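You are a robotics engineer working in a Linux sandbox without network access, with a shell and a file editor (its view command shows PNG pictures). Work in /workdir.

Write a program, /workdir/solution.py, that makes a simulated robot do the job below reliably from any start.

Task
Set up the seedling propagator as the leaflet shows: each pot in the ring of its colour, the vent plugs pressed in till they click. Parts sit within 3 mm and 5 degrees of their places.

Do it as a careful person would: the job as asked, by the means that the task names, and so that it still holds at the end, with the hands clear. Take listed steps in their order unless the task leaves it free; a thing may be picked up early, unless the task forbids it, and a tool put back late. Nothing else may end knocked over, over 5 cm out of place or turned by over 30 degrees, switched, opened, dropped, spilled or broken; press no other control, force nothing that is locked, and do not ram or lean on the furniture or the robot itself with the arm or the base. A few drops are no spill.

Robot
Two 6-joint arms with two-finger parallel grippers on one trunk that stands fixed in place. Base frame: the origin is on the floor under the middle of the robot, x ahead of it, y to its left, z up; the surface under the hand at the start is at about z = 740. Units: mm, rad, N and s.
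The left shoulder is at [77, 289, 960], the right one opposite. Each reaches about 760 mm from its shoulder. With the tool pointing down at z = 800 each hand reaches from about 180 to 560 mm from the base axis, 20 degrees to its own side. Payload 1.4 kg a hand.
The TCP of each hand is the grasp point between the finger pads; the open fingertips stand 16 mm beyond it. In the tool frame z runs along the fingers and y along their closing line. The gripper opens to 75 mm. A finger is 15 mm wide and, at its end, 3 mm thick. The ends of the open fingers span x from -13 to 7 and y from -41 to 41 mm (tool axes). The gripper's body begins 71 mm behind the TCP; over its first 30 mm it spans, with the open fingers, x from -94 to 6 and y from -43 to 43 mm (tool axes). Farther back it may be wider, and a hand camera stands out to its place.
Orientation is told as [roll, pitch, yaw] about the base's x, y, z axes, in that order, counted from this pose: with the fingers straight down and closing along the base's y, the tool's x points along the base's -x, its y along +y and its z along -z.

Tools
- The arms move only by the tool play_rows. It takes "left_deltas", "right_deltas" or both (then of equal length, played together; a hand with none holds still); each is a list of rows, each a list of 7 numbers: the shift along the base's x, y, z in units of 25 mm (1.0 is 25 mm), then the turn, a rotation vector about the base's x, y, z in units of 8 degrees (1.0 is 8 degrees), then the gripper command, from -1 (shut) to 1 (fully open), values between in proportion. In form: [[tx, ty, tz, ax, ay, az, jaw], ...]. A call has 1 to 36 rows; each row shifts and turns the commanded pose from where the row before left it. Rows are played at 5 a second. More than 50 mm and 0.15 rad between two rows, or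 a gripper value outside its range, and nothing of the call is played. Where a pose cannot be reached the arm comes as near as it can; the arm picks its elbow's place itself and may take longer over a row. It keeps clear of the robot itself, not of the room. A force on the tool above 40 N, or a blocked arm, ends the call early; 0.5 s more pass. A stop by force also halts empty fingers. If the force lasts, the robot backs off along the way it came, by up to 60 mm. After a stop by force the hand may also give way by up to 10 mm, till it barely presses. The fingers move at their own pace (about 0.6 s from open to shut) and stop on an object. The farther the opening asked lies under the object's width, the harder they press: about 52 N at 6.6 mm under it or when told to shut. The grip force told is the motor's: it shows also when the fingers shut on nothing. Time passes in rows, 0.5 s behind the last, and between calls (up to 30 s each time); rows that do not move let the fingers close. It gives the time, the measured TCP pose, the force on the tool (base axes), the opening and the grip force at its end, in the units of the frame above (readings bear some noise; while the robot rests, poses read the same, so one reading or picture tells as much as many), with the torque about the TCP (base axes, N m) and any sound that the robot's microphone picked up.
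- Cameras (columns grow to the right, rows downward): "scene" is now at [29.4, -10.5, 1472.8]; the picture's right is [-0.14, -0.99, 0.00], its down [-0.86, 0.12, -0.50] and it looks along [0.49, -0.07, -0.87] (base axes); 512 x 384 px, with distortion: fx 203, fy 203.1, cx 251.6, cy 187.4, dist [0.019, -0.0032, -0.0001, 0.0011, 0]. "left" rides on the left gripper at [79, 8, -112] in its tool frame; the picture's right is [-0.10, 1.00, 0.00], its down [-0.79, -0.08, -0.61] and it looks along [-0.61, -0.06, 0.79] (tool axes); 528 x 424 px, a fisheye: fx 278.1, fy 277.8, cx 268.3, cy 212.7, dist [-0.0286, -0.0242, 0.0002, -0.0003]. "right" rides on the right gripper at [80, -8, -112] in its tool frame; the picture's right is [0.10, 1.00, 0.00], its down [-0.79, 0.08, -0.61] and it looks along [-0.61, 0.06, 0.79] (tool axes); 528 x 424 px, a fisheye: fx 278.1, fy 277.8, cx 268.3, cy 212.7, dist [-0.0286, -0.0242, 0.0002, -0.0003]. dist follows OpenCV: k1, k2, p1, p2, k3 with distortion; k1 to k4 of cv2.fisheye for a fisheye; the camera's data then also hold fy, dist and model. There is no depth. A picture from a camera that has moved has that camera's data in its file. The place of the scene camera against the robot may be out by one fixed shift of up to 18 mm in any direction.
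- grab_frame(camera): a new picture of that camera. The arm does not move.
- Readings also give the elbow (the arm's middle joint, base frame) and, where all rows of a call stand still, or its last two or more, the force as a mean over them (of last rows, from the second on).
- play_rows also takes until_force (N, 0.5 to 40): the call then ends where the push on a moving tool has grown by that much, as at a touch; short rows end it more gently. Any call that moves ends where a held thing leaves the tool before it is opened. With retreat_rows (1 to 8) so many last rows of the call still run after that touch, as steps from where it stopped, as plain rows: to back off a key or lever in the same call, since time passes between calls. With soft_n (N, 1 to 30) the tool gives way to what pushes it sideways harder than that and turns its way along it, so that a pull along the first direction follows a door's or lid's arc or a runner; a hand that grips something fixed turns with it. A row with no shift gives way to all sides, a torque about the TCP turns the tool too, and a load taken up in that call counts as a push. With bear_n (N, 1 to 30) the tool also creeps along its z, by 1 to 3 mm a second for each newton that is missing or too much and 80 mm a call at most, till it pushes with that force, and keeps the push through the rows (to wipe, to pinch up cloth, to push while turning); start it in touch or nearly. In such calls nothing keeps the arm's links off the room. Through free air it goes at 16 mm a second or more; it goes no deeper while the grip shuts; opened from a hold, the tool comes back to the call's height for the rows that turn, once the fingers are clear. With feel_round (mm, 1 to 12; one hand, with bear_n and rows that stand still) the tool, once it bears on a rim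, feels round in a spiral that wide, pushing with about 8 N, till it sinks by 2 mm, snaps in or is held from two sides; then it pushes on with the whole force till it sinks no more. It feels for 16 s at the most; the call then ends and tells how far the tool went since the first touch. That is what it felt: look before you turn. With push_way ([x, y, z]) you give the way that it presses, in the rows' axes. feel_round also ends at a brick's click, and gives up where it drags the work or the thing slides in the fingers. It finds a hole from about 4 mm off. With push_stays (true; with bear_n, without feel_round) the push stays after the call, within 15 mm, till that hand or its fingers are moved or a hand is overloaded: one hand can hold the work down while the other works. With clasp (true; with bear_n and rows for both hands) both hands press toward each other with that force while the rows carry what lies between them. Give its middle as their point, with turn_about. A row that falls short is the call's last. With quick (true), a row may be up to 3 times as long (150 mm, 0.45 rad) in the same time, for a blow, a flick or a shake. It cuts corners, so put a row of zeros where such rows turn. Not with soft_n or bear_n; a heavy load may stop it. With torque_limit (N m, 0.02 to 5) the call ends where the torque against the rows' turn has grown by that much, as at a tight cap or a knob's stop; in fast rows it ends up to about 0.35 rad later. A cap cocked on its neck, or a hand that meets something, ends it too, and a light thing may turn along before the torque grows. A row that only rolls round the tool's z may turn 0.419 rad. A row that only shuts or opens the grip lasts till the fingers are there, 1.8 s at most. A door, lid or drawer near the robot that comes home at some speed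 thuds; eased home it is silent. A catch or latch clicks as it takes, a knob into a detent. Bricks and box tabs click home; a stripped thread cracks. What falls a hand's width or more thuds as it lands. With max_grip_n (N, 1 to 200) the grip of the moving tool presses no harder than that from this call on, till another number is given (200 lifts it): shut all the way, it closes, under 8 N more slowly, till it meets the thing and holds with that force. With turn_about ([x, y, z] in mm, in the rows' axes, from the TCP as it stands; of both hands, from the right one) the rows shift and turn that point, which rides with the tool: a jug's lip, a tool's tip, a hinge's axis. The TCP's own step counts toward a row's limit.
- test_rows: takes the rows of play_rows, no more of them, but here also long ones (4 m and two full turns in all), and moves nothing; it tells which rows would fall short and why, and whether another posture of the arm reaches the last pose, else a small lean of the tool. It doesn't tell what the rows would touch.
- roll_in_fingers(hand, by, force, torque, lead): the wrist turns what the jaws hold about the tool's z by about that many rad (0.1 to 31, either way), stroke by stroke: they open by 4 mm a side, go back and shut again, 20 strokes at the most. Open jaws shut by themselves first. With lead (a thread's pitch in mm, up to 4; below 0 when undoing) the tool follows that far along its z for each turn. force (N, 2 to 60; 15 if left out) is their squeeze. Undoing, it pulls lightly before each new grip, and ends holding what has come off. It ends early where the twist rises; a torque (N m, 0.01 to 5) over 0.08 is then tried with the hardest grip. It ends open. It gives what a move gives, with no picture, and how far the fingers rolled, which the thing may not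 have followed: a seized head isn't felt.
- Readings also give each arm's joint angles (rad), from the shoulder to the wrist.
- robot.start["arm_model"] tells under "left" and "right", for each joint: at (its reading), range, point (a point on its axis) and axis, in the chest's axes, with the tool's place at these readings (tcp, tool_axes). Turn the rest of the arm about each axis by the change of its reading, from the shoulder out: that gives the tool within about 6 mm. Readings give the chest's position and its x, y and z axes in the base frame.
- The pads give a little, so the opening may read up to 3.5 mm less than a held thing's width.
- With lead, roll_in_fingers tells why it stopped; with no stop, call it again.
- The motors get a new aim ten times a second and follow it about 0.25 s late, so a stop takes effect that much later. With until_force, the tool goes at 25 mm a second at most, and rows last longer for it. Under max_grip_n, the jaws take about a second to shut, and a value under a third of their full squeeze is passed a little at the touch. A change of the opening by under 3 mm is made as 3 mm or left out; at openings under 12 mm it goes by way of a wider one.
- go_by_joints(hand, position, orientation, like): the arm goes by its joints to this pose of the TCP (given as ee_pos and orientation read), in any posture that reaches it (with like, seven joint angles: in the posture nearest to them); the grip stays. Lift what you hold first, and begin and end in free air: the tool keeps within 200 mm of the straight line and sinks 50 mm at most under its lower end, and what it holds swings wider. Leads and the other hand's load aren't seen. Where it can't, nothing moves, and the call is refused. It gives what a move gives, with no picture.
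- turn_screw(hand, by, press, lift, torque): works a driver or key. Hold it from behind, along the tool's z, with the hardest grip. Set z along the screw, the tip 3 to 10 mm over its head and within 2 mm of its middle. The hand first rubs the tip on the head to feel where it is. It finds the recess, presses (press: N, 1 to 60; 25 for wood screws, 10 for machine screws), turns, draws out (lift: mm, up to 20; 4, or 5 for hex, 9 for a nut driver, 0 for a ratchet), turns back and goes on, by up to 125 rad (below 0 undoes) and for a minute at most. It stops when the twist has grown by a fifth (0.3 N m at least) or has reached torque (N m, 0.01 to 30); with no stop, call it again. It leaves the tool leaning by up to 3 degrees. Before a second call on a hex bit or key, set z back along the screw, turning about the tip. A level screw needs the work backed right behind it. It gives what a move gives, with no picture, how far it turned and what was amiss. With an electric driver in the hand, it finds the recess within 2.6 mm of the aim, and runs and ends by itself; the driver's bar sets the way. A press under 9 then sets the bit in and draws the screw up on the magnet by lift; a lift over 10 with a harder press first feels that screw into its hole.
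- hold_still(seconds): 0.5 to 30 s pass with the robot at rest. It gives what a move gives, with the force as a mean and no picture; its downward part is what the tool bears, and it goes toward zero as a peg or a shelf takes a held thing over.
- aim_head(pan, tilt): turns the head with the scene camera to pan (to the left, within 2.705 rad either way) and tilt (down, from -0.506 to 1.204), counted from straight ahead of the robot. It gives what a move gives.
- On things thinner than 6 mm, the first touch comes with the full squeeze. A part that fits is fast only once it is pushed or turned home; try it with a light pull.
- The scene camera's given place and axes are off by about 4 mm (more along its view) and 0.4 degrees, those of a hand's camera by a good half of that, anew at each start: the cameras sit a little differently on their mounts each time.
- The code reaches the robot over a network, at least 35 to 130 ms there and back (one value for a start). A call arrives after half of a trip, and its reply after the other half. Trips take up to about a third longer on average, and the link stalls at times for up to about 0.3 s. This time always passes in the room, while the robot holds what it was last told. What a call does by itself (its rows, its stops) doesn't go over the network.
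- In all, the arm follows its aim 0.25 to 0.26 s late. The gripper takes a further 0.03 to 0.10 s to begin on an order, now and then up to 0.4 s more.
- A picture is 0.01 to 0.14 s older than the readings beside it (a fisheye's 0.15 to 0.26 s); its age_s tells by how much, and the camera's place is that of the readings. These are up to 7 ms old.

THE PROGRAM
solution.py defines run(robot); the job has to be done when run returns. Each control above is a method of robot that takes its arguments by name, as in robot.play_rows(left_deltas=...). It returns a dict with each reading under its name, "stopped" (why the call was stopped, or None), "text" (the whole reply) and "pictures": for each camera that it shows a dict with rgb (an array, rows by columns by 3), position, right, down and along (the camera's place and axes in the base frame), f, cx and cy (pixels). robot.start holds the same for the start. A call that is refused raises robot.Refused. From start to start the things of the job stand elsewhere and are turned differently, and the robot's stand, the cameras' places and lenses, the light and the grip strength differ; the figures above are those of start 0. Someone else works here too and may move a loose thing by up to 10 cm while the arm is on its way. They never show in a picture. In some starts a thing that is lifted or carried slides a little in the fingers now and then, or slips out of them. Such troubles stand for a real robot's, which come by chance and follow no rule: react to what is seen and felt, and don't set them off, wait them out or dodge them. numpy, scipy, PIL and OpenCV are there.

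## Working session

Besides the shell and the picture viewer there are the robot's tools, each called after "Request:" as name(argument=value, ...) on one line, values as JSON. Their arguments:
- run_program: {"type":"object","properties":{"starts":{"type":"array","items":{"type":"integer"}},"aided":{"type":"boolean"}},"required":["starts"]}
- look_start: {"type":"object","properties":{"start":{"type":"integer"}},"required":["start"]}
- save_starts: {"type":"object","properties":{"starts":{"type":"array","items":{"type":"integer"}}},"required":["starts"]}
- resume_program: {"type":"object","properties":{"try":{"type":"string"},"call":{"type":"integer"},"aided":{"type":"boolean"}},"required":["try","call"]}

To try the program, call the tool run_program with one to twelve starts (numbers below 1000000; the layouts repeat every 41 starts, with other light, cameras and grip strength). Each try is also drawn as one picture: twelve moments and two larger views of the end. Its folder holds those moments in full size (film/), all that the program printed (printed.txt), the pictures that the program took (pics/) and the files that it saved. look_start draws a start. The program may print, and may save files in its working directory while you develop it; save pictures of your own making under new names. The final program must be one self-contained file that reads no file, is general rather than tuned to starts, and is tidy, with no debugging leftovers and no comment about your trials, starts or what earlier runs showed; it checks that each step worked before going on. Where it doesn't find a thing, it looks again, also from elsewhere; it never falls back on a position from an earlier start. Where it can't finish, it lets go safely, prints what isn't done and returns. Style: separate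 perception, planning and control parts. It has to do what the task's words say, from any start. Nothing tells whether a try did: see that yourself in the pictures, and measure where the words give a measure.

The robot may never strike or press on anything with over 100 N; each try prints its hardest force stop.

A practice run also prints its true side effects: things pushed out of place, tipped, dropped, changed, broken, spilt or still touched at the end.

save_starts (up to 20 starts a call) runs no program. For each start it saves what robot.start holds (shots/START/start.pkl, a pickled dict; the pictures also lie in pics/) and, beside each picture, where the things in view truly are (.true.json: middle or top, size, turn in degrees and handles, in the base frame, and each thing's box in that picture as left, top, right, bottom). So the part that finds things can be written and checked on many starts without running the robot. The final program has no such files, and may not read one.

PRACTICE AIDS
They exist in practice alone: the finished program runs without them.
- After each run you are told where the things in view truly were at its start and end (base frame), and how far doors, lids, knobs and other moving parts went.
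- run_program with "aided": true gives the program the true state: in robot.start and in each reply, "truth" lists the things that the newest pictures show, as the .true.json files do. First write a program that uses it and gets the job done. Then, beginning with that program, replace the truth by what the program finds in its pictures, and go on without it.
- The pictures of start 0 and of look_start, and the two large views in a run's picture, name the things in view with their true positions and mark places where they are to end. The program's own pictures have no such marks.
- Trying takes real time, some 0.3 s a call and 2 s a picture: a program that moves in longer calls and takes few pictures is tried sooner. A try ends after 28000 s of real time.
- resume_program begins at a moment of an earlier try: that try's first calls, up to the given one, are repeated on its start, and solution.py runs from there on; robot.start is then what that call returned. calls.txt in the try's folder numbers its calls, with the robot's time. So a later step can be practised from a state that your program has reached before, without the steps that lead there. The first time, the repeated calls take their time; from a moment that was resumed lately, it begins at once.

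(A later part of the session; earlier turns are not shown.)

```bash
cd /workdir && sed -n 361,682p src/c_percep.py
```

```text
        track.found = pixels + shift + offset[:, None] * normals
        track.weights = strength * ramp(peak, 0.7, 2.5) * (peak >= np.maximum(before, after))
        filled = np.clip(colour[:, 1:len(steps) // 2].max(1), 0, 1)
        track.fill = np.average(filled, weights=1.001 - (track.colours == COLOURS.index("light")))

    def _misses(self, track):
        """How far each edge point lies from its edge (pixels), and how that changes with the belief's frames."""
        points = carry(track.thing.world, track.points)
        moved = carry(inverse(self.camera.world), points + np.vstack([np.zeros(3), 0.01 * np.eye(3)])[:, None])
        across = ((self.view.pixels(moved) - track.found) * track.normals).sum(-1)
        slope = (across[1:] - across[0]).T / 0.01
        return across[0], self.belief.slopes(track.thing, points, slope) - self.belief.slopes(self.camera, points, slope)

    def _improve(self, tracks, scale):
        """One robust Gauss-Newton step. The errors along one outline are alike, so many points count for less each.

        Blur makes a small part look wider or narrower than it is, so its width is not taken to tell its distance.
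        """
        self.normal, pull = self.prior.copy(), self.prior @ self.drift
        for track in tracks:
            miss, slopes = self._misses(track)
            trust = track.weights / (1 + (miss / scale) ** 2) / (max(0.45, 0.4 * scale) ** 2 * (1 + track.count / 60))
            swell = trust @ slopes / (trust.sum() + 1 / (0.6 if track.thing.kind.is_round else 0.1) ** 2)
            self.normal += (slopes - swell).T @ (trust[:, None] * slopes)
            pull += (slopes - swell).T @ (trust * miss)
            track.match = (np.minimum(2 * track.weights, 1) * ramp(np.abs(miss), 1.6, 0.8)).mean()
        step = -np.linalg.solve(self.normal, pull)
        self.drift += step
        for frame in self.belief.frames:
            frame.move_by(step[self.belief.slot(frame)])


def try_pose(shot, thing, deviations, screens):
    """Fits a stand-in for a part from a guessed pose, with the camera held fixed; gives its track."""
    belief = Belief()
    belief.reset(thing, deviations)
    return Fit(shot.view, Frame(pose=shot.camera), belief, [thing], screens).run()[thing]


class Finder:
    """Searches a stretch of the table for parts, in one picture that is laid flat at several heights."""
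    CELL, LEVEL, RIM, COARSE = 3.0, 6.0, 45, 4

    def __init__(self, shot, area):
        self.shot, self.view, self.corner = shot, shot.view, np.r_[area[0], TABLE]
        nodes = (np.arange(0, (b - a) / self.CELL + 2 * self.RIM, self.COARSE) for a, b in zip(*area))
        x, y = ((cells + (self.COARSE - 1) / 2 - self.RIM) * self.CELL for cells in nodes)
        self.nodes = self.corner + np.stack(np.meshgrid(x, y, [0], indexing="ij"), -1)[:, :, 0]

    def _flat(self, level, colour):
        """How much of a colour each cell of a level plane has."""
        pixels = self.view.pixels(carry(inverse(self.shot.camera), self.nodes + self.LEVEL * level * UP))
        pixels = cv2.resize(pixels.astype(np.float32), None, fx=self.COARSE, fy=self.COARSE)
        image = np.clip(self.view.maps[..., colour], 0, 1) * self.view.field
        return cv2.GaussianBlur(self.view.sample(image, pixels), (0, 0), 0.6)

    @staticmethod
    def _probes(kind, rest):
        """Points just inside and just outside the outline of a part that rests so, with their colours and signs."""
        standing = kind.is_round and not rest.lies
        points, _, outward, colours = kind.edges(carry(inverse(rest.pose), [-280 * standing, 0, 400]), 0.012)
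        chosen = np.flatnonzero(colours != COLOURS.index("light"))
        chosen = chosen[::max(1, len(chosen) // 40)]
        inside, outside = (2.5, 6) if kind.is_round else (3, 9)
        probes = np.vstack([points[chosen] - inside * outward[chosen], points[chosen] + outside * outward[chosen]])
        return carry(rest.pose, probes), np.tile(colours[chosen], 2), np.repeat([1, -1], len(chosen)) / len(chosen)

    def guesses(self, kind, rest, count):
        """The poses, with the table's wood around them, at which the probes meet their colours best."""
        probes, colours, signs = self._probes(kind, rest)
        rows, columns = self.COARSE * np.array(self.nodes.shape[:2]) - 2 * self.RIM
        flat = functools.lru_cache(maxsize=None)(self._flat)
        yaws = np.arange(0, 360, (15 if rest.lies else 45) if kind.is_round else 8) * DEG
        scores = np.zeros((len(yaws), rows, columns), np.float32)
        for score, yaw in zip(scores, yaws):
            cells = np.rint(probes @ about_z(yaw).T / [self.CELL, self.CELL, self.LEVEL]).astype(int)
            for (i, j, level), colour, sign in zip(cells + [self.RIM, self.RIM, 0], colours, signs):
                score += np.float32(sign) * flat(level, colour)[i:i + rows, j:j + columns]
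        wood = ndimage.uniform_filter(flat(0, COLOURS.index("wood")), int(2 * (kind.hull.radius + 25) / self.CELL))
        best = scores.max(0) * (wood[self.RIM:-self.RIM, self.RIM:-self.RIM] > 0.12)
        peaks = np.argwhere((best == ndimage.maximum_filter(best, 13)) & (best > 0.2))
        peaks = sorted(peaks, key=lambda peak: -best[tuple(peak)])[:count]
        return [make_pose(self.corner + [self.CELL * i, self.CELL * j, 0], about_z(yaws[scores[:, i, j].argmax()]))
                for i, j in peaks]

    def find(self, kind, rest, screens, count=4):
        """Sightings of a kind of part that rests in a given way: how sure each is, and its pose."""
        eye, sightings = self.shot.camera[:3, 3], []
        for guess in self.guesses(kind, rest, count):
            thing = Thing(kind, pose=guess @ rest.pose)
            track = try_pose(self.shot, thing, thing.spread(7, 10, 2, 6), screens)
            sight = thing.pose[:3, 3] - eye
            place = eye + sight * (TABLE + rest.pose[2, 3] - eye[2]) / sight[2]
            sightings.append((track.quality * track.in_view, rest.below(make_pose(place, thing.pose[:3, :3]))))
        return sightings


class Eye:
    """The frames that lead from one arm's readings to its true tool and camera, each with its own kind of error."""
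    PLAY = spread(1.3, 1.2, 0.22, 0.2)
    SAG = np.array([0.008, 0.01, 0.018, 0.026, 0.028, 0.04])

    def __init__(self, arm, mount, belief):
        self.arm, self.belief, self.last_joints = arm, belief, None
        self.base = Frame()
        self.posture = Posture(arm, self.base)
        self.flange = Frame(self.posture)
        self.tool = Frame(self.flange)
        self.camera = Frame(self.tool, mount)
        self.posture.read(arm.inverse(make_pose([380, 280 * arm.sign, 900], FINGERS_DOWN)))
        for frame, deviations in ((self.base, spread(7, 5)), (self.posture, self.SAG), (self.flange, spread(7, 5)),
                                  (self.tool, self.PLAY), (self.camera, spread(2.5, 2.5, 0.2, 0.2))):
            belief.reset(frame, deviations)
        belief.pin(self.tool, 3)

    def move_to(self, joints):
        """Takes the joints' readings at a new picture; the farther they moved, the less of the old play holds."""
        moved = 0 if self.last_joints is None else np.abs(joints - self.last_joints).sum()
        keep = 0.9 * np.exp(-moved / 0.4)
        self.posture.read(joints)
        self.tool.pose, self.last_joints = nudged(np.eye(4), keep * step_between(np.eye(4), self.tool.pose)), joints
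        self.belief.reset(self.tool, self.PLAY, keep)
        self.belief.loosen(self.posture, np.full(6, 0.0015 * np.sqrt(moved)))

    def joints_for(self, tools):
        """The readings at which the true tool has one or many given poses."""
        poses = inverse(self.base.pose) @ tools @ inverse(self.flange.pose @ self.tool.pose)
        return self.arm.inverse(poses) - self.posture.offsets

    def tool_at(self, joints):
        return self.base.pose @ self.arm.forward(joints + self.posture.offsets) @ self.flange.pose @ self.tool.pose


def squeezed(thing, hold, tool):
    """The pose that a thing takes when the fingers close on it: square to their pads and midway between them."""
    own, across = thing.world, tool[:3, 1]
    line = unit(across - own[:3, 2] * (own[:3, 2] @ across)) if thing.kind.is_round else own[:3, :3] @ hold[:3, 1]
    pivot = make_pose(carry(own @ hold, PAD_MIDDLE))
    step = np.r_[across * (across @ (tool[:3, 3] - pivot[:3, 3])), turn_between(line, across)]
    return nudged(pivot, step) @ inverse(pivot) @ own


def slid(pose, angle, way):
    """The pose, in the tool's frame, of a held part that has turned between the pads and slid some way down."""
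    return make_pose(PAD_MIDDLE, about_y(angle)) @ make_pose(-PAD_MIDDLE) @ pose @ make_pose(-way * UP)


class Shot:
    """A picture with the readings that belong to it."""

    def __init__(self, eye, picture, opening, held):
        self.eye, self.joints, self.opening = eye, eye.posture.joints, opening
        self.tool, self.camera = eye.tool.world, eye.camera.world
        self.view = View(picture, self.camera)
        self.load = [(held.kind, held.pose)] if held else []

    def riders(self, tool):
        """The hand and what it holds, with the tool at a given pose."""
        return [Thing(kind, pose=tool @ pose) for kind, pose in [(hand_kind(round(self.opening)), np.eye(4)), *self.load]]


class Scene:
    """All that is known of the parts and of the hands' true poses."""
    WHOLE_TABLE = np.array([[170, -740], [850, 580]])

    def __init__(self, parts):
        self.belief, self.parts, self.deck = Belief(), parts, Thing(make_deck())
        self.lost, self.doubted, self.fallen, self.refuted = set(parts), set(), set(), []

    @property
    def things(self):
        """The parts whose places are known."""
        return [part for part in self.parts if self.lost.isdisjoint(part.lineage())]

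    def attach(self, thing, parent, deviations, world=None):
        """Ties a thing to the frame that now carries it (None for the table)."""
        world = thing.world if world is None else world
        thing.parent, thing.pose = parent, inverse(parent.world) @ world if parent else world
        self.belief.reset(thing, deviations)
        self.lost.discard(thing)
        self.doubted.discard(thing)

    def give_up(self, thing):
        """Notes that a close look did not find a thing where it was thought to be."""
        self.lost.add(thing)
        self.refuted.append((thing.kind, thing.world[:2, 3]))

    def screens(self, shot, subject, tool=None):
        """What may hide a subject in a shot, or would if the shot were taken with the tool at another pose."""
        standing = [thing for thing in self.things if thing is not subject and shot.eye.tool not in thing.lineage()]
        riders = shot.riders(shot.tool if tool is None else tool)
        return [self.deck, *standing, *(riders[:1] if subject.parent is shot.eye.tool else riders)]

    def would_see(self, shot, tool, thing):
        """Which part of a thing's edges a shot would show if it were taken with the tool at another pose."""
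        track = Track(thing)
        track.choose_edges(shot.view, tool @ shot.eye.camera.pose, self.screens(shot, thing, tool))
        return track.seen

    def calibrate(self, shot):
        """Finds how the camera sits on the hand, from the outline of the open fingers."""
        fingers = Thing(OpenFingers(shot.opening), shot.eye.tool)
        Fit(shot.view, shot.eye.camera, self.belief, [fingers], []).run()

    def observe(self, shot):
        """Updates the poses from a shot and notes the things that it misses; gives the track of each thing."""
        shot.eye.move_to(shot.joints)
        things = self.things
        for thing in things:
            self.belief.loosen(thing, thing.spread(0.2, yaw=0.05) * (0.4 if thing.parent else 1))
        hand = Thing(hand_kind(round(shot.opening)), shot.eye.tool)
        tracks = Fit(shot.view, shot.eye.camera, self.belief, things, [*things, hand, self.deck]).run()
        shot.tool, shot.camera = shot.eye.tool.world, shot.eye.camera.world
        self.doubted |= {thing for thing in things if tracks[thing].absent}
        self.doubted -= {thing for thing in things if tracks[thing].good and tracks[thing].in_view > 0.5}
        return tracks

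    def _try_poses(self, thing, shot, parent, poses, deviations):
        """The tracks of a thing fitted from its present pose and from others, given in a parent's frame."""
        frame, screens = Frame(pose=parent.world) if parent else Frame(), self.screens(shot, thing)
        return [try_pose(shot, Thing(thing.kind, frame, pose), deviations, screens)
                for pose in [inverse(frame.pose) @ thing.world, *poses]]

    def refit(self, thing, shot, parent, poses, deviations, least_count=10, least_match=0.42):
        """Tries other poses for a thing, and takes one that the shot bears out much better."""
        tracks = self._try_poses(thing, shot, parent, poses, deviations)
        best = max(tracks, key=lambda track: track.evidence)
        better = best.match > least_match and best.count >= least_count
        better &= best.evidence > 1.15 * max(tracks[0].evidence, 0) + 2
        DBG.note("   refit", *[f"{t.count}/{t.match:.2f}/t{lean(t.thing.world) / DEG:.0f}" for t in (tracks[0], best)], better)  # dbg
        if better:
            self.attach(thing, parent, deviations, best.thing.world)
        return better

    def _rests(self, thing):
        """A thing that was seen before may lie on its side now, and one that has fallen may even stand on its head."""
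        rests = [rest for rest in thing.kind.rests if thing in self.fallen or not rest.is_upturned]
        return rests if thing in self.belief.frames else rests[:1]

    def reconsider(self, track, shot):
        """Tests from close by whether a small part that has fallen, or that matches badly, rests in another way."""
        thing = track.thing
        if thing.parent or not thing.kind.is_round or thing not in self.fallen and track.match > 0.7:
            return False
        axis, kind = thing.world[:3, 2], thing.kind
        poses = [make_pose(TABLE * UP, about_z(np.arctan2(axis[1], axis[0]) + yaw * DEG)) @ rest.pose
                 for rest in self._rests(thing) for yaw in range(0, 360, 30 if rest.lies else 360)]
        poses = [shifted(pose, (thing.middle - carry(pose, kind.hull.centre)) * [1, 1, 0]) for pose in poses]
        tracks = self._try_poses(thing, shot, None, poses, spread(3, 0.5, 0, 8))
        best = max(tracks, key=lambda track: track.balance)
        found = best.thing
        better = best.match > max(0.7, tracks[0].match - 0.02) and best.balance > tracks[0].balance + 4
        better &= best.count > 20 and found.world[:3, 2] @ axis < 0.9
        DBG.note("   refit", *[f"{t.count}/{t.match:.2f}/t{lean(t.thing.world) / DEG:.0f}" for t in (tracks[0], best)], better)  # dbg
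        if better:
            self.attach(thing, None, found.spread(3, yaw=3), found.rest.below(found.world))
            self.fallen.add(thing)
        return better

    def is_taken(self, kind, pose):
        """Whether a known thing already stands where this one is thought to be."""
        middle = carry(pose, kind.hull.centre)
        return any(other.kind.hull.distance(carry(inverse(other.world), middle)) < 6 for other in self.things)

    def support(self, thing, pose, shots):
        """How well all shots together bear out a small part near this pose, and the pose that they agree on."""
        guess, belief, sure, total = Thing(thing.kind, pose=pose), Belief(), 0, 0.4
        belief.reset(guess, guess.spread(6, yaw=4))
        for shot in sorted(shots, key=lambda shot: length(shot.camera[:3, 3] - pose[:3, 3])):
            belief.loosen(guess, spread(1.2, 0.5))
            track = Fit(shot.view, Frame(pose=shot.camera), belief, [guess], self.screens(shot, thing)).run()[guess]
            sure, total = sure + track.quality * track.in_view ** 2, total + track.in_view ** 2
        return sure / total, make_pose([*guess.pose[:2, 3], pose[2, 3]], guess.pose[:3, :3])

    def locate(self, thing, finders, least=0.5):
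        """Looks for a lost thing all over the finders' shots, and enters it if it is there."""
        kind = thing.kind
        sightings = [sighting for rest in self._rests(thing) for sighting in self._sightings(thing, rest, finders)]
        sightings = [(quality - 0.2 * any(other is kind and length(place - pose[:2, 3]) < 25 for other, place in self.refuted),
                      pose) for quality, pose in sightings]
        DBG.note("   sightings", *[f"{q:.2f}/{p[:2, 3].round()}t{lean(p) / DEG:.0f}" for q, p in sightings])  # dbg
        quality, pose = max(sightings, key=lambda sighting: sighting[0], default=(0, None))
        if quality > least:
            if kind.name == "tray" and pose[:3, 0] @ thing.world[:3, 0] < 0:
                pose = pose @ kind.turns[1]
            self.attach(thing, None, Thing(kind, pose=pose).spread(6 if kind.is_round else 25, yaw=4), pose)
            if is_lying(pose):
                self.fallen.add(thing)
        return quality > least

    def _sightings(self, thing, rest, finders):
        kind, sightings = thing.kind, []
        found = [s for finder in finders for s in finder.find(kind, rest, self.screens(finder.shot, thing))]
        for quality, pose in sorted(found, key=lambda sighting: -sighting[0]):
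            is_new = all(length(pose[:2, 3] - other[:2, 3]) > 14 for _, other in sightings)
            if quality > 0.5 and is_new and not self.is_taken(kind, pose):
                sightings.append((quality, pose))
        if kind.is_round:
            return [self.support(thing, pose, [finder.shot for finder in finders]) for _, pose in sightings[:7]]
        return sightings

    def relocate(self, thing, shots):
        """Looks for a thing around its last place; tells whether it was found."""
        area = np.clip(thing.world[:2, 3] + [[-170], [170]], *self.WHOLE_TABLE)
        self.lost.add(thing)
        found = self.locate(thing, [Finder(shot, area) for shot in shots])
        self.lost.discard(thing)
        if found:
            self.observe(shots[-1])
        return found

    def survey(self, shots, least):
        """Finds the large parts first: they show how the arms sag, which sharpens the search for the small ones."""
        for large in (True, False):
            finders = [Finder(shot, self.WHOLE_TABLE) for shot in shots]
            for thing in (part for part in self.parts if part in self.lost and part.kind.is_round != large):
                if self.locate(thing, finders, least) and large:
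                    for shot in sorted(shots, key=lambda shot: length(shot.camera[:3, 3] - thing.pose[:3, 3])):
                        self.observe(shot)
                    finders = [Finder(shot, self.WHOLE_TABLE) for shot in shots]
            for shot in shots:
                self.observe(shot)
```

```bash
cd /workdir && cat src/d_plan.py
```

```text
# ======================================================================================================================
# Planning
# ======================================================================================================================

HOVER, GUIDE_ROOM = 45.0, 33.0
# With the tool above this height the fingertips clear the tallest loose part.
SAFE_HEIGHT = TABLE + 126
APPROACH_GAP, RELEASE_GAP = 18, 10
# The arm is unsteady when its elbow is bent by less than this.
EASY_ELBOW = 0.62
TILTS, SKEWS = np.arange(-50, 61, 5) * DEG, np.array([25, -25, 45, -45]) * DEG
RELAY_COST, TRAY_COST, CLEARING_COST, SKEW_COST = 3.0, 4.0, 5.0, 10.0


class Seat:
    """Where a part goes: on which other part (None for the table), how exactly, and through which gates.

    A gate is a height above the seat at which the part enters an opening, with how well it must be lined up there.
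    """

    def __init__(self, parent, pose, tolerance=np.inf, gates=()):
        self.parent, self.pose, self.tolerance, self.gates = parent, pose, tolerance, gates
        self.hover = GUIDE_ROOM + (gates[0][0] if gates else 0)

    @property
    def world(self):
        return self.parent.world @ self.pose if self.parent else self.pose

    def miss(self, thing):
        """The step (shift and turn, in the base's axes) from a part to the nearest pose in which it fits the seat."""
        own, seat = thing.world, self.world
        if thing.kind.is_round:
            return np.r_[seat[:3, 3] - own[:3, 3], turn_between(own[:3, 2], seat[:3, 2])]
        return min((step_between(own, seat @ other) for other in thing.kind.turns), key=lambda step: length(step[3:]))

    def fault(self, thing):
        """How far the farthest corner of a part is from its place."""
        corners = thing.kind.hull.vertices * ([0.7, 0.7, 0.6] if thing.kind.is_round else 1)
        return length(carry(nudged(thing.world, self.miss(thing)), corners) - carry(thing.world, corners)).max()

    def has_taken(self, thing):
        """Whether a part that is still held is in far enough to be let go."""
        if thing.kind.is_round:
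            return -self.miss(thing)[2] < self.gates[-1][0] / 2 and length(self.miss(thing)[:2]) < 8
        return self.fault(thing) < self.tolerance

    def settled(self, thing):
        """The pose of a part that stands squarely on this seat, at the spot where it is seen."""
        local = inverse(self.world) @ thing.world
        return self.world @ make_pose([*local[:2, 3], 0], about_z(heading(local)))


class Ground:
    """What stands around the kit: the robot's deck, the leaflets, and maybe low things beside the kit's own area."""
    CELL, CORNER, SHAPE = 2.0, np.array([-100, -900]), (560, 850)

    def __init__(self, things, leaflets):
        middles, outside = np.array([thing.world[:3, 3] for thing in things]), np.ones(self.SHAPE, np.uint8)
        self.near = max(middles[:, 0].min() + 10, DECK_FRONT + 80)
        corners = list(itertools.product(*np.c_[middles.min(0), middles.max(0)]))
        self.draw(outside, np.vstack([corners, *(carry(thing.world, thing.kind.vertices) for thing in things)]), 0)
        self.unknown = np.float32(TABLE + 22 * (ndimage.distance_transform_edt(outside) * self.CELL > 26))
        places = np.moveaxis(np.indices(self.SHAPE), 0, -1) * self.CELL + self.CORNER
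        self.fixed = np.float32(DECK_TOP + 14) * (places[..., 0] < DECK_FRONT + 12)
        for leaflet in leaflets:
            behind, aside = np.moveaxis((places - leaflet[:2, 3]) @ leaflet[:2, :2], -1, 0)
            sheet = TABLE + np.minimum((behind + 18) / np.tan(LEAFLET_LEAN), LEAFLET_HEIGHT)
            self.fixed = np.maximum(self.fixed, np.float32(sheet * (np.abs(aside) < LEAFLET_HALF + 10)))

    @classmethod
    def cells(cls, points):
        return np.clip(np.rint((points[..., :2] - cls.CORNER) / cls.CELL), 0, np.array(cls.SHAPE) - 1).astype(np.int32)

    @classmethod
    def draw(cls, grid, points, value):
        cv2.fillConvexPoly(grid, cv2.convexHull(cls.cells(points)[:, ::-1].copy()), value)


class Relief:
    """The heights of all that stands on the table but the part to be moved, widened by several margins."""
    MARGINS, COSTS = (2, 5, 10, 18), (np.inf, 2.5, 0.6, 0.2)

    def __init__(self, ground, things, moved):
        self.ground, heights = ground, ground.unknown.copy()
        if moved:
            ground.draw(heights, carry(moved.world, moved.rest.sole(45)), TABLE)
        pieces = [carry(thing.world, solid.vertices) for thing in things if moved not in thing.lineage()
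                  for solid in thing.kind.bulk]
        for piece in sorted(pieces, key=lambda piece: piece[:, 2].max()):
            ground.draw(heights, piece, piece[:, 2].max())
        disks = (length(np.moveaxis(np.mgrid[-9:10, -9:10], 0, -1)) * ground.CELL <= margin for margin in self.MARGINS)
        self.layers = np.stack([cv2.dilate(np.maximum(heights, ground.fixed), np.uint8(disk)) for disk in disks], -1)

    def headroom(self, poses, points):
        """For each pose and margin, how far the lowest of the points that ride on the pose is above the relief."""
        world = points @ np.swapaxes(poses[..., :3, :3], -1, -2) + poses[..., None, :3, 3]
        cells = self.ground.cells(world)
        return (world[..., 2:] - self.layers[cells[..., 0], cells[..., 1]]).min(-2)

    def crowding(self, poses, points):
        return np.where(self.headroom(poses, points) < 1.0, self.COSTS, 0).sum(-1)

    def free_spots(self, kind, rest, room):
        """Poses within the kit's own area at which a part can rest with this much room around it."""
        places = itertools.product(np.arange(self.ground.near + 60 * rest.lies, 680, 18), range(-520, 400, 18), [TABLE])
        yaws = range(0, 360, 30) if rest.lies else [0] if kind.is_round else range(0, 180, 15)
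        turns = [about_z(yaw * DEG) for yaw in yaws]
        poses = np.array([make_pose(place, axes) for place in places for axes in turns])[::5 if rest.lies else 1] @ rest.pose
        poses = poses[self.headroom(poses, rest.sole(0)[::5])[:, 2] > -1]
        return poses[self.headroom(poses, rest.sole(room - self.MARGINS[2]))[:, 2] > -1]


class Holds:
    """Ways to hold a part: the grips, and for each the tool's pose in the part's frame."""

    def __init__(self, kind, pairs):
        self.kind, self.grips, self.tools = kind, [grip for grip, _ in pairs], np.array([tool for _, tool in pairs])
        self.costs = np.array([grip.cost for grip in self.grips])


@functools.lru_cache(maxsize=None)
def holds_of(kind, rest):
    """All grips of a resting part at all tilts at which the hand is clear of the pieces that it does not pinch."""
    pairs = []
    for grip, tilt in itertools.product(rest.grips, TILTS):
        points = carry(grip.tool(tilt), hand_points(grip.opening(APPROACH_GAP)))
        pinched = np.r_[grip.place, grip.top - 0.5]
        if kind.is_round or all(solid.distance(points[points[:, 2] > (grip.top + 6) * (solid.distance(pinched) < 0)]).min() > 2
                                for solid in kind.bulk):
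            pairs.append((grip, inverse(rest.pose) @ grip.tool(tilt)))
    return Holds(kind, pairs)


class Reach:
    """Tells what poses of the tool cost one arm."""

    def __init__(self, eye):
        self.eye, self.shunned = eye, []

    def strain(self, tools, fine):
        """Little where the arm is at ease, the camera looks down at the work and nothing has gone wrong before."""
        eye = self.eye
        joints, raised = eye.joints_for(tools), eye.joints_for(make_pose(HOVER * UP) @ tools)
        margin = np.minimum(eye.arm.margin(joints), eye.arm.margin(raised) + 0.08)
        camera = tools[..., :3, :3] @ eye.camera.pose[:3, 3]
        slant, ahead = np.arccos(unit(camera)[..., 2]) / DEG, tools[..., 0, 3] + camera[..., 0] - DECK_FRONT
        cost = 2.5 * ramp(margin, 0.4, 0.05) ** 2 + 0.15 * (joints[..., 4] - np.pi / 2) ** 2 + 0.04 * joints[..., 5] ** 2
        cost += (1.0 if fine else 0.3) * ((slant - 45) / 21) ** 2 * (1 + ramp(slant, 60, 85))
        cost += 8 * ramp(margin, 0.14, 0.02) + 3 * ramp(ahead, 25, -10) + 6 * fine * ramp(slant, 22, 12)
        for other in self.shunned:
            apart = (tools - other)[..., :3, :] / [0.5, 0.5, 0.5, 90]
            cost += 2 * np.exp(-(apart ** 2).sum((-2, -1)))
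        return np.where((margin > 0.02) & (ahead > -10), cost, np.inf)

    def strains(self, holds, poses, fine, steepest=0.55):
        """For poses of a part and holds on it: the tool's poses for each of the part's turns, and their strain.

        The fingers' closing line should be level, and may be no steeper than given.
        """
        tools = (poses[..., None, :, :] @ holds.kind.turns)[..., None, :, :, :] @ holds.tools[:, None]
        slopes = np.abs(tools[..., 2, 1])
        able, costs = (slopes < steepest) & (tools[..., 2, 2] < -0.42), np.full(slopes.shape, np.inf)
        costs[able] = self.strain(tools[able], fine) + 5 * slopes[able]
        return tools, costs + holds.costs[:, None]

    def least_strains(self, holds, poses, fine):
        """The strain for each of many poses of a part and each hold, at the best of the part's turns."""
        return np.concatenate([self.strains(holds, some, fine, 0.25)[1].min(-1)
                               for some in np.array_split(poses, len(poses) // 30 + 1)])

    def best_tools(self, holds, pose, relief, gap, fine, leeway=0.0):
        """For each hold on a part at one pose: the cost and the tool's pose at the best of the part's turns."""
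        tools, costs = self.strains(holds, pose, fine)
        for grip, tool, cost in zip(holds.grips, tools, costs):
            able, points = np.isfinite(cost), hand_points(grip.width, grip.opening(gap))
            cost[able] += relief.crowding(make_pose(leeway * UP) @ tool[able], points)
        return costs.min(1), tools[np.arange(len(costs)), costs.argmin(1)]


class Move:
    """A plan to carry a part to a seat: by which arm and grip, and with which poses of the tool at its start and end."""

    def __init__(self, cost, thing, eye, grip, start, end, seat):
        self.cost, self.thing, self.eye, self.grip, self.seat = cost, thing, eye, grip, seat
        self.start, self.hold, self.end = start, inverse(thing.world) @ start, end
        self.skew = np.arcsin(min(abs(self.hold[2, 1]), 0.8))
        self.opening = grip.opening(APPROACH_GAP + grip.extra_gap(self.skew))


def cheapest(moves):
    return min(moves, key=lambda move: move.cost)


class Planner:
    """Chooses arms, grips, free spots, viewpoints and paths for the scene as it is known now."""

    def __init__(self, scene, eyes, leaflets):
        self.scene, self.eyes, self.ground = scene, eyes, Ground(scene.things, leaflets)
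        self.reaches = {eye: Reach(eye) for eye in eyes}

    def relief(self, moved=None, without=()):
        return Relief(self.ground, [thing for thing in self.scene.things if thing not in without], moved)

    def shun(self, eye, tool):
        self.reaches[eye].shunned.append(tool)

    # Moves

    def _ends(self, thing, pose, relief, gap=APPROACH_GAP, fine=False):
        """The costs and tool poses at one end of a part's move, for each arm and hold."""
        holds = holds_of(thing.kind, thing.rest)
        found = [reach.best_tools(holds, pose, relief, gap, fine) for reach in self.reaches.values()]
        return np.array([costs for costs, _ in found]), np.array([tools for _, tools in found])

    def _start(self, thing, relief):
        """The costs and tool poses for taking a part. One that lies may be met askew; it turns as the fingers close."""
        costs, tools = self._ends(thing, thing.world, relief)
        grip = thing.rest.grips[0]
        pivot = make_pose(carry(thing.world @ inverse(thing.rest.pose), [*grip.place, 0]))
        for skew in (skew for skew in SKEWS if thing.rest.lies and grip.opening(12 + grip.extra_gap(skew)) < WIDEST):
            pose = pivot @ make_pose(axes=about_z(skew)) @ inverse(pivot) @ thing.world
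            other_costs, other_tools = self._ends(thing, pose, relief, APPROACH_GAP + grip.extra_gap(skew))
            better = other_costs + SKEW_COST * abs(skew) < costs
            costs[better], tools[better] = other_costs[better] + SKEW_COST * abs(skew), other_tools[better]
        return costs, tools

    def _strains(self, thing, poses, fine):
        holds = holds_of(thing.kind, thing.rest)
        return np.stack([reach.least_strains(holds, poses, fine) for reach in self.reaches.values()], 1)

    def _move(self, thing, start, end, later, seat):
        """The move with the arm and hold that suit both its ends best; later is the cost of what must follow it."""
        costs = start[0] + end[0] + later
        arm, k = np.unravel_index(np.argmin(costs), costs.shape)
        grip = holds_of(thing.kind, thing.rest).grips[k]
        return Move(costs[arm, k], thing, self.eyes[arm], grip, start[1][arm, k], end[1][arm, k], seat)

    def _relay(self, thing, start, spots, relief, onward):
        """The best move to one of some free spots, given what the way on from there costs with each arm and hold."""
        strains = self._strains(thing, spots, False)
        tolls = RELAY_COST + 0.002 * length(spots[:, :3, 3] - thing.world[:3, 3])
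        bounds = (start[0] + strains).min((1, 2)) + (strains + onward).min((1, 2)) + tolls
        best = self._move(thing, start, start, np.inf, Seat(None, thing.world))
        for tried, k in enumerate(np.argsort(bounds)[:300]):
            if bounds[k] + 0.2 + 0.03 * tried >= best.cost:
                break
            end = self._ends(thing, spots[k], relief)
            later = (end[0] + onward).min() + tolls[k]
            best = cheapest([best, self._move(thing, start, end, later, Seat(None, spots[k]))])
        return best

    def _toward(self, thing, seat, relief):
        """The move straight to a seat, or to a free spot from which the part is taken anew."""
        start = self._start(thing, relief)
        if thing.rest is not thing.kind.rests[0]:
            best = self._righting(thing, start, relief, 30)
            return best if np.isfinite(best.cost) else self._righting(thing, start, relief, 16)
        end = self._ends(thing, seat.world, relief, RELEASE_GAP, True)
        best = self._move(thing, start, end, 0, seat)
        for room, worth_it in ((30, start[0].min() + end[0].min() + RELAY_COST), (16, 1000)):
            if best.cost > worth_it:
                spots = relief.free_spots(thing.kind, thing.rest, room)
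                best = cheapest([best, self._relay(thing, start, spots, relief, end[0])])
        return best

    def _righting(self, thing, start, relief, room):
        """The move that turns a fallen part a quarter turn toward upright, or first lays it where that is easier."""
        kind, rest = thing.kind, thing.rest
        spots = relief.free_spots(kind, kind.rests[1 if rest.is_upturned else 0], room)
        best = self._relay(thing, start, spots, relief, 0)
        if best.cost > start[0].min() + 2 * RELAY_COST and len(spots):
            easiest = spots[np.unique(self._strains(thing, spots, False).argmin(0))]
            onward = np.min([self._ends(thing, spot, relief)[0] for spot in easiest], 0) + RELAY_COST
            best = cheapest([best, self._relay(thing, start, relief.free_spots(kind, rest, room), relief, onward)])
        return best

    def _with_clearing(self, thing, plan):
        """The move that a plan gives or, if it is much better without some small parts, a move of one of those."""
        best = plan(self.relief(thing))
        loose = [other for other in self.scene.things if other.kind.is_round and not other.parent and other is not thing]
        if best.cost < 3 * CLEARING_COST or not loose:
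            return best
        bare = plan(self.relief(thing, loose))
        points = hand_points(bare.opening)
        needed = np.vstack([carry(bare.start, points), carry(bare.end, points), carry(bare.seat.world, thing.rest.sole(8))])

        def room(kind, poses):
            low = needed[needed[:, 2] < TABLE + kind.height + 3, :2]
            return length(poses[..., None, :2, 3] - low).min(-1, initial=np.inf) - kind.vertices[:, 0].max()

        blockers = [other for other in loose if room(other.kind, other.world) < 20]
        cost = bare.cost + CLEARING_COST * len(blockers)
        moves = []
        for other in blockers if cost < best.cost else []:
            relief = self.relief(other)
            spots = relief.free_spots(other.kind, other.rest, 20)
            spots = spots[room(other.kind, spots) > 32]
            moves.append(self._relay(other, self._start(other, relief), spots, relief, 0))
        return cheapest(moves) if any(np.isfinite(move.cost) for move in moves) else best

    def move(self, thing, seat):
        """The next move on a part's way to its seat."""
        return self._with_clearing(thing, lambda relief: self._toward(thing, seat, relief))

    def first_of(self, seats):
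        """The next move for several parts whose order is free: that of the part which would lose most by waiting."""
        moves = [self.move(thing, seat) for thing, seat in seats.items()]
        others = [thing for thing in self.scene.things if thing not in seats]

        def loss(thing, move):
            placed = [Thing(other.kind, pose=seat.world) for other, seat in seats.items() if other is not thing]
            last = self._toward(thing, seats[thing], Relief(self.ground, others + placed, thing))
            return min(last.cost, 50) - move.cost - (CLEARING_COST if move.thing is not thing else 0)

        return moves[np.argmax([loss(*pair) for pair in zip(seats, moves)])] if len(moves) > 1 else moves[0]

    def pair_off(self, things, seats):
        """The order of two like seats in which they suit two like parts best."""
        return min((seats, seats[::-1]),
                   key=lambda order: sum(min(self.move(*pair).cost, 50) for pair in zip(things, order)))

    def tray_move(self, tray, places):
        """A move of the empty tray to a spot that the arms reach much better, or None if it is well where it is."""
        relief = self.relief(tray)
        spots = np.concatenate([[tray.world], relief.free_spots(tray.kind, tray.rest, 26)])
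        totals = 0.01 * length(spots[:, :3, 3] - spots[0, :3, 3])
        for thing, place in places.items():
            taking = np.minimum(self._start(thing, self.relief(thing))[0], 30)
            seating = np.minimum(self._strains(thing, spots @ place, True), 30)
            totals += np.minimum((taking + seating).min((1, 2)), taking.min() + seating.min((1, 2)) + RELAY_COST + 0.5)
        self.totals = totals  # dbg
        start = self._start(tray, relief)
        best = cheapest(self._move(tray, start, self._ends(tray, spots[k], relief), totals[k] + TRAY_COST,
                                   Seat(None, spots[k])) for k in np.argsort(totals)[:40])
        return best if best.cost < totals[0] else None

    @staticmethod
    def _hold_now(move):
        return Holds(move.thing.kind, [(move.grip, inverse(move.thing.world) @ move.eye.tool.world)])

    def seating(self, move, seat):
        """The cost and the tool's pose for putting a part on a seat as it is held now."""
        costs, tools = self.reaches[move.eye].best_tools(self._hold_now(move), seat.world, self.relief(move.thing),
                                                         RELEASE_GAP, True, leeway=3 if seat.parent else 9)
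        return costs[0], tools[0]

    def aside(self, move):
        """A free spot nearby at which a part can be set down as it is held now, or None."""
        kind, relief = move.thing.kind, self.relief(move.thing)
        for rest, room in itertools.product(kind.rests, (30, 16)):
            spots = relief.free_spots(kind, rest, room)
            costs = 0.01 * length(spots[:, :3, 3] - move.thing.world[:3, 3])
            costs += self.reaches[move.eye].least_strains(self._hold_now(move), spots, False)[:, 0]
            for seat in (Seat(None, spots[k]) for k in np.argsort(costs)[:60]):
                if np.isfinite(self.seating(move, seat)[0]):
                    return seat
        return None

    # Viewpoints

    @staticmethod
    def _riding_points(opening, held):
        load = [held.kind.rests[0].sole(0), held.kind.hull.vertices] if held else []
        return np.vstack([hand_points(round(opening)), *(carry(held.pose, points) for points in load)])

    def _view_costs(self, shot, thing, tools, held=None):
        costs = self.reaches[shot.eye].strain(tools, False)
        costs += self.relief(held).crowding(make_pose(-15 * UP) @ tools, self._riding_points(shot.opening, held))
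        costs += 3 * ramp(unit(carry(tools, shot.eye.camera.pose[:3, 3]) - thing.middle)[:, 2], np.cos(35 * DEG), 1)
        for k in np.flatnonzero(np.isfinite(costs)):
            costs[k] += 6 * (1 - self.scene.would_see(shot, tools[k], thing))
        return costs

    def outlooks(self, thing, shots, count=3):
        """Arms and poses from which an empty hand sees a thing well, each from another side; shots give the cameras."""
        place, tools = thing.middle, []
        above = max(SAFE_HEIGHT + 15 - place[2], thing.kind.height / 2 + 70)
        for yaw, tilt, back in itertools.product(range(-90, 91, 30), (-15, 5, 25, 45), (0, 40)):
            axes = about_z(yaw * DEG) @ about_y(-tilt * DEG) @ FINGERS_DOWN
            way = axes[:, 2] / axes[2, 2] * above + back * unit(axes[:, 0] * [1, 1, 0])
            tools.append(make_pose(place + way, axes))
        tools, found = np.array(tools), []
        costs = np.array([self._view_costs(shot, thing, tools) for shot in shots])
        cameras = carry(tools, shots[0].eye.camera.pose[:3, 3])
        while len(found) < count and np.isfinite(costs.min()):
            arm, k = np.unravel_index(np.argmin(costs), costs.shape)
            found.append((shots[arm].eye, tools[k]))
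            costs += 6 * ramp(length(cameras - cameras[k]), 200, 40)
        return found

    def beside(self, shot, held, tool, thing):
        """A pose near a given one from which the camera sees a thing past the large part that the hand holds."""
        tools = np.array([shifted(tool, way) for reach in (90, 150) for way in circle(reach, 0, count=8)] + [tool])
        costs = self._view_costs(shot, thing, tools, held) + 0.006 * length(tools[:, :3, 3] - tool[:3, 3])
        return tools[np.argmin(costs)] if np.isfinite(costs.min()) else tool

    # Paths

    def path(self, eye, start, goal, opening, held=None):
        """Legs of joint waypoints from start to goal: up, across as low as is safe, and down."""
        relief, points = self.relief(held), self._riding_points(opening, held)
        ends, tries = [eye.tool_at(start), eye.tool_at(goal)], []
        for height in np.arange(min(ends[0][2, 3], ends[1][2, 3], 1050), 1060, 12):
            rises = [max(height - end[2, 3], 0) for end in ends]
            up, down = (eye.arm.within(eye.joints_for(np.array([shifted(end, z * UP) for z in np.linspace(0, rise, 8)])),
                                       min(EASY_ELBOW, joints[2])) for end, rise, joints in zip(ends, rises, (start, goal)))
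            across = np.linspace(up[-1], down[-1], 40)
            room = relief.headroom(np.array([eye.tool_at(joints) for joints in across]), points)[:, -1].min()
            tries.append((min(room, 22), -height, [up, across, down[::-1]]))
            if room > 22:
                break
        return max(tries, key=lambda entry: entry[:2])[2]
```

```bash
cd /workdir && sed -n 1,320p src/e_control.py
```

```text
# ======================================================================================================================
# Control
# ======================================================================================================================

# Poses of the left hand (mirrored for the right) high above the table: x, y, z, tilt and yaw in degrees.
PARK = (230, 430, 1000, 0, 0)
SURVEYS = [[(430, 400, 970, 10, 0), (500, 250, 970, 15, 0), (400, 160, 970, 10, -10), (230, 120, 980, 0, -10), PARK],
           [(320, 540, 950, 0, 40), (500, 470, 950, 30, 0), (540, 330, 950, 30, -25), (500, 90, 950, 25, -10),
            (330, 60, 940, 5, -55), (290, 270, 950, -10, 0), PARK]]
# What a miss counts for (in mm) for each mm or rad along and about x, y and z.
MISS_WEIGHTS = np.array([1, 1, 0.4, 20, 20, 70])
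# Where a part is tried in turn when it catches on a rim: mm along and across the line of sight.
PECKS = [(0, 0), (0, 0), (-1.5, 0), (1.5, 0), (0, 1.3), (0, -1.3), (-2.8, 0), (2.8, 0)]
MAX_ROUNDS, MAX_ATTEMPTS = 100, 16


class Mishap(Exception):
    """A move went wrong, and the job goes on from how things stand now."""


class Unfinished(Exception):
    """A step of the job cannot be done."""


def raised(step, height):
    return step + np.r_[height * UP, 0, 0, 0]


class Hand:
    """Moves one arm and its gripper.

    Friction lets each joint rest anywhere in a band around its command. The band's middle drifts and is learnt.
    """
    BAND = np.array([0.0025, 0.019, 0.008, 0.006, 0.005, 0.004])
    STRIDE = 3.5

    def __init__(self, robot, side, belief):
        self.robot, self.side, self.arm = robot, side, Arm(side)
        tool = self.arm.forward(self._read_joints(robot.start))
        self.eye = Eye(self.arm, inverse(tool) @ camera_pose(robot.start["pictures"][side]), belief)
        self.jaw, self.parked, self.clicked, self.shot = WIDEST, False, False, None
        self.move, self.width = None, 0.0
        self._read(robot.start)
        self.command, self.middle = self.joints, np.zeros(6)

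    @property
    def tool(self):
        return self.eye.tool.world

    @property
    def held(self):
        return self.move.thing if self.move else None

    def _read_joints(self, reply):
        """The third of the seven readings belongs to no joint of these arms."""
        return np.delete(reply[self.side + "_joint angles"], 2)

    def _read(self, reply):
        self.joints = self._read_joints(reply)
        self.opening, self.force = reply[self.side + "_opening"], np.array(reply[self.side + "_contact_force"])
        if self.held and self.held.kind.snaps and any(word in str(reply.get("heard")) for word in ("snap", "click")):
            self.clicked = True
        self.eye.posture.read(self.joints)

    def play(self, commands, rests=1, **options):
        """Plays commands for the joints, one a row."""
        rows, last = [], self.arm.forward(self.command)
        for pose in map(self.arm.forward, commands):
            step = step_between(last, pose)
            parts = int(max(length(step[:3]) / 48, length(step[3:]) / 0.14)) + 1
            rows, last = rows + [[*step[:3] / 25 / parts, *step[3:] / (8 * DEG) / parts]] * parts, pose
        rows = [[*map(float, row), 2 * self.jaw / WIDEST - 1] for row in rows + [[0] * 6] * rests]
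        self.parked = False
        for first in range(0, len(rows), 36):
            reply = self.robot.play_rows(**{self.side + "_deltas": rows[first:first + 36]}, **options)
            self._read(reply)
            DBG.played(self, commands, reply)  # dbg
            if reply["stopped"] or "out of reach" in reply["text"]:
                self.restart()
                reason = (reply["stopped"] or "out of reach").split(": ")[-1].split(";")[0]
                raise Mishap(f"the {self.side} arm was stopped ({reason})")
        self.command = commands[-1] if len(commands) else self.command

    def restart(self):
        """Makes the pose in which the arm stands its commanded one."""
        reply = self.robot.hold_still(seconds=1.0)
        self._read(reply)
        self.command, self.middle = self.joints, np.zeros(6)
        with contextlib.suppress(self.robot.Refused):
            self._read(self.robot.go_by_joints(hand=self.side, position=reply[self.side + "_ee_pos"],
                                               orientation=reply[self.side + "_orientation"],
                                               like=reply[self.side + "_joint angles"]))

    def follow(self, waypoints, learn=True, rests=1):
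        """Takes the joints through waypoints, with the command of each moving joint at the leading end of its band."""
        commands, last, ways = [], self.joints, np.zeros(6)
        for joints in waypoints:
            moving = np.abs(joints - last) > 0.0004
            ways, last = np.where(moving, np.sign(joints - last), ways), np.where(moving, joints, last)
            command = last + self._bounded(self.middle, last) + ways * self.BAND
            commands.append(np.clip(command, *self.arm.LIMITS.T + [[0.005], [-0.005]]))
        self.play(commands, rests + 3 * int(min(self.joints[2], last[2]) < EASY_ELBOW + 0.15))
        lag = self.command - self.joints
        if np.abs(lag).max() > 0.15:
            DBG.note("RESTART", lag.round(3).tolist())  # dbg
            self.restart()
        elif learn:
            friction = np.where(ways, ways * self.BAND, np.clip(lag - self.middle, -self.BAND, self.BAND))
            self.middle = self._bounded(self.middle + 0.4 * (lag - friction - self.middle), self.joints)
        if self.held and self.opening < self.width - 3.5:
            raise Mishap(f"the {self.held.kind.name} slipped")

    @staticmethod
    def _bounded(middle, joints):
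        """A nearly stretched arm falls shorter of its command than a bent one."""
        bound = 0.04 + 0.06 * ramp(joints[2], 0.8, 0.65)
        return np.clip(middle, -bound, bound)

    def relax(self):
        """Stops pushing on whatever the hand touches."""
        self.follow([self.joints])

    def travel(self, legs):
        """Follows legs of waypoints, each with a gentle start and end."""
        waypoints = [self.joints]
        for leg in (leg for leg in legs if np.abs(leg[-1] - leg[0]).max() > 0.002):
            poses = [self.arm.forward(joints) for joints in leg]
            steps = np.array([step_between(*pair) for pair in zip(poses, poses[1:])])
            needs = [length(steps[:, :3]) / 28, length(steps[:, 3:]) / 0.085, np.abs(np.diff(leg, axis=0)).max(1) / 0.05]
            times = np.r_[0, np.cumsum(np.max(needs, 0) + 1e-6)]
            marks = times[-1] * (1 - np.cos(np.linspace(0, np.pi, int(times[-1]) + 5)[1:])) / 2
            waypoints += list(np.array([np.interp(marks, times, column) for column in leg.T]).T)
        self.follow(waypoints, rests=2)

    def go_high(self, x, y, z, tilt, yaw):
        """Goes straight to a pose high above the table, given as for the left hand."""
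        axes = about_z(self.arm.sign * yaw * DEG) @ about_y(-tilt * DEG) @ FINGERS_DOWN
        self.travel([np.linspace(self.joints, self.arm.inverse(make_pose([x, self.arm.sign * y, z], axes)), 20)])

    def _change(self, frame, step, spare_shoulder):
        """The change of the joints for a small step of a frame that rides with the tool."""
        weights = np.array([1, 1, 1, 25, 25, 60])
        slopes = self.arm.jacobian(self.joints + self.eye.posture.offsets, frame.world[:3, 3]) * weights[:, None]
        slopes[:, 1] *= not spare_shoulder
        return np.linalg.solve(slopes.T @ slopes + 4 * np.eye(6), slopes.T @ (step * weights))

    def steer(self, frame, step, spare_shoulder=False, learn=True, elbow=0.46):
        """Shifts a frame that rides with the tool, and turns the tool about it.

        The shoulder's joint sticks and then jumps, so small steps are left to the others, at the cost of a slight lean.
        """
        pivot = make_pose(frame.world[:3, 3])

        def way(count):
            tools = [nudged(pivot, step * k / count) @ inverse(pivot) @ self.tool for k in range(1, count + 1)]
            return self.arm.within(self.eye.joints_for(np.array(tools)), elbow)

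        if length(step[:3]) > 9 and not spare_shoulder or length(step[3:]) > 0.06:
            rows = max(length(step[:3]) / 11, length(step[3:]) / 0.04, np.abs(way(1) - self.joints).max() / 0.035)
            waypoints = way(int(rows) + 2)
        else:
            change = self._change(frame, step, spare_shoulder or abs(self._change(frame, step, False)[1]) < 0.014)
            rows = int(np.abs(change).max() / 0.035) + 2
            waypoints = self.arm.within(np.linspace(self.joints, self.joints + change, rows + 1)[1:])
        self.follow(waypoints, learn)

    def settle(self, frame, miss, tolerance):
        """Steers a frame that rides with the tool until its miss, as the readings give it, is within the tolerance."""
        for attempt in range(6):
            if length(miss() * MISS_WEIGHTS) < tolerance * (1 + 0.15 * attempt):
                break
            self.steer(frame, miss())

    def lower(self, frame, miss, floor, gate=0.0):
        """Lowers a frame in short steps till it is this high above where it has no miss; tells if the way was free.

        Once it is well past the height of a gate, it is pushed on against some rubbing.
        """
        aim = -miss()[2]
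        while aim > floor:
            aim = max(aim - self.STRIDE, floor)
            self.steer(frame, raised(miss(), aim), learn=False)
            lag = -miss()[2] - aim
            DBG.note("   lower", aim, miss(), self.force)  # dbg
            if lag > 8 or lag > 2.5 and self.force[2] > (6 if aim + lag < gate - 3 else 3):
                return False
        return True

    def press(self, frame):
        """Pushes straight down, harder and harder, till something clicks. Each joint leads by its share of the load."""
        start, lead = self.command, self.arm.jacobian(self.joints, frame.world[:3, 3])[2] / -self.arm.STIFFNESS
        force = 0
        while not self.clicked and force < 27:
            force += 3
            self.play([start + lead * (force - 1.5), start + lead * force])
        DBG.note("pressed", force, self.force, self.clicked)  # dbg
        self.play([start + lead * force * k / 3 for k in (2, 1, 0)])
        return self.clicked

    def rise(self, height):
        if height > 3:
            self.steer(self.eye.tool, raised(np.zeros(6), height), elbow=min(EASY_ELBOW, self.joints[2]))

    def set_jaw(self, opening, **options):
        self.jaw = float(opening)
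        self.play([], rests=2, **options)

    def shoot(self):
        reply = self.robot.grab_frame(camera=self.side)
        DBG.shot(self, reply)  # dbg
        self.shot = Shot(self.eye, reply["pictures"][self.side], self.opening, self.held)
        return self.shot

    def park(self):
        if not self.parked:
            self.rise(920 - self.tool[2, 3])
            self.go_high(*PARK)
            self.parked = True


class Workplace:
    """Both hands and what they see: looking, searching, taking and putting."""

    def __init__(self, robot, parts):
        self.robot, self.scene, self.planner, self.aim = robot, Scene(parts), None, None
        self.hands = {hand.eye: hand for hand in (Hand(robot, side, self.scene.belief) for side in ("left", "right"))}

    # Moving about

    def park(self, but=None):
        for hand in self.hands.values():
            if hand is not but:
                hand.park()

    def go_over(self, hand, tool, height=0.0, opening=None):
        """Takes a hand to some height over a pose, with the other one out of the way. An empty hand keeps high."""
        self.aim, tool = (hand.eye, tool), shifted(tool, height * UP)
        self.park(but=hand)
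        if opening:
            hand.rise(SAFE_HEIGHT - hand.tool[2, 3])
            hand.jaw = float(opening)
        goal = hand.arm.within(hand.eye.joints_for(tool), EASY_ELBOW)
        hand.travel(self.planner.path(hand.eye, hand.joints, goal, opening or hand.opening, hand.held))
        if length(step_between(hand.tool, tool) * [1, 1, 1, 150, 150, 150]) > 40:
            raise Mishap(f"the {hand.side} hand did not get there")

    # Looking

    def begin(self):
        """Finds the leaflets with the head's camera and the parts with those of the hands."""
        self.park()
        self.robot.aim_head(pan=0.0, tilt=0.85)
        leaflets = find_leaflets(self.robot.grab_frame(camera="scene")["pictures"]["scene"])
        self.survey()
        self.planner = Planner(self.scene, list(self.hands), leaflets)

    def survey(self):
        """Looks over the whole table for the lost parts; if one is missing, again from elsewhere and less strictly."""
        shots = []
        for poses, least in zip(SURVEYS, (0.5, 0.35)):
            self.park()
            for hand in self.hands.values():
                hand.jaw = WIDEST
                for pose in poses:
                    hand.go_high(*pose)
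                    shots.append(hand.shoot())
                    self.scene.calibrate(shots[-1])
                hand.parked = True
            self.scene.survey(shots, least)
            for hand in self.hands.values():
                hand.eye.move_to(hand.joints)
            DBG.scene(self, "survey")  # dbg
            if not self.scene.lost:
                return
        raise Unfinished("not found: " + ", ".join(thing.kind.name for thing in self.scene.lost))

    def look(self, hand, *shifted_things):
        """Takes a picture and updates the scene, allowing for some things having been shifted a little."""
        for thing in shifted_things:
            self.scene.belief.loosen(thing, thing.spread(2.5, yaw=1.5))
        tracks = self.scene.observe(hand.shoot())
        DBG.tracks(self, hand, tracks)  # dbg
        return tracks

    def look_again(self, hand, *shifted_things):
        """Lets the arm come to rest and takes another picture, allowing for more play in the arm than is usual."""
        hand.play([], rests=4)
        self.scene.belief.loosen(hand.eye.tool, 3 * Eye.PLAY)
        DBG.note("AGAIN")  # dbg
        return self.look(hand, *shifted_things)

    def expect(self, hand, thing, tracks):
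        """Makes sure that the picture shows a thing where it was seen last or, if it is hidden, what it is joined to."""
        def shows():
            joined = [track for other, track in tracks.items() if other.root is thing.root and track.good]
            return tracks[thing].good or tracks[thing].in_view < 0.5 and sum(track.count for track in joined) > 40

        if not shows():
            tracks = self.look_again(hand, thing.root)
        if not shows():
            self.scene.doubted.add(thing)
            raise Mishap(f"the {thing.kind.name} is not where it was")

    def check_load(self, hand, *shifted_things):
        """Looks at the held part, which may have slid or turned between the pads."""
        thing = hand.held
        self.scene.belief.loosen(thing, SLIDING, PAD_MIDDLE)
        tracks = self.look(hand, *shifted_things)
        track = tracks[thing]
        if track.match < 0.75 and track.in_view > 0.5:
            most = 96 if thing.kind.is_round and track.match < 0.5 else 24
            poses = [slid(thing.pose, angle * DEG, way) for angle in range(-most, most + 1, 12) for way in (0, 4)]
            if self.scene.refit(thing, hand.shot, hand.eye.tool, poses, 3 * SLIDING, max(40, 0.7 * track.count), 0.7):
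                tracks = self.scene.observe(hand.shot)
        return tracks

    def try_seat(self, hand, thing, seat):
        """Tests in the last picture whether a part has come to rest on its seat after all."""
```

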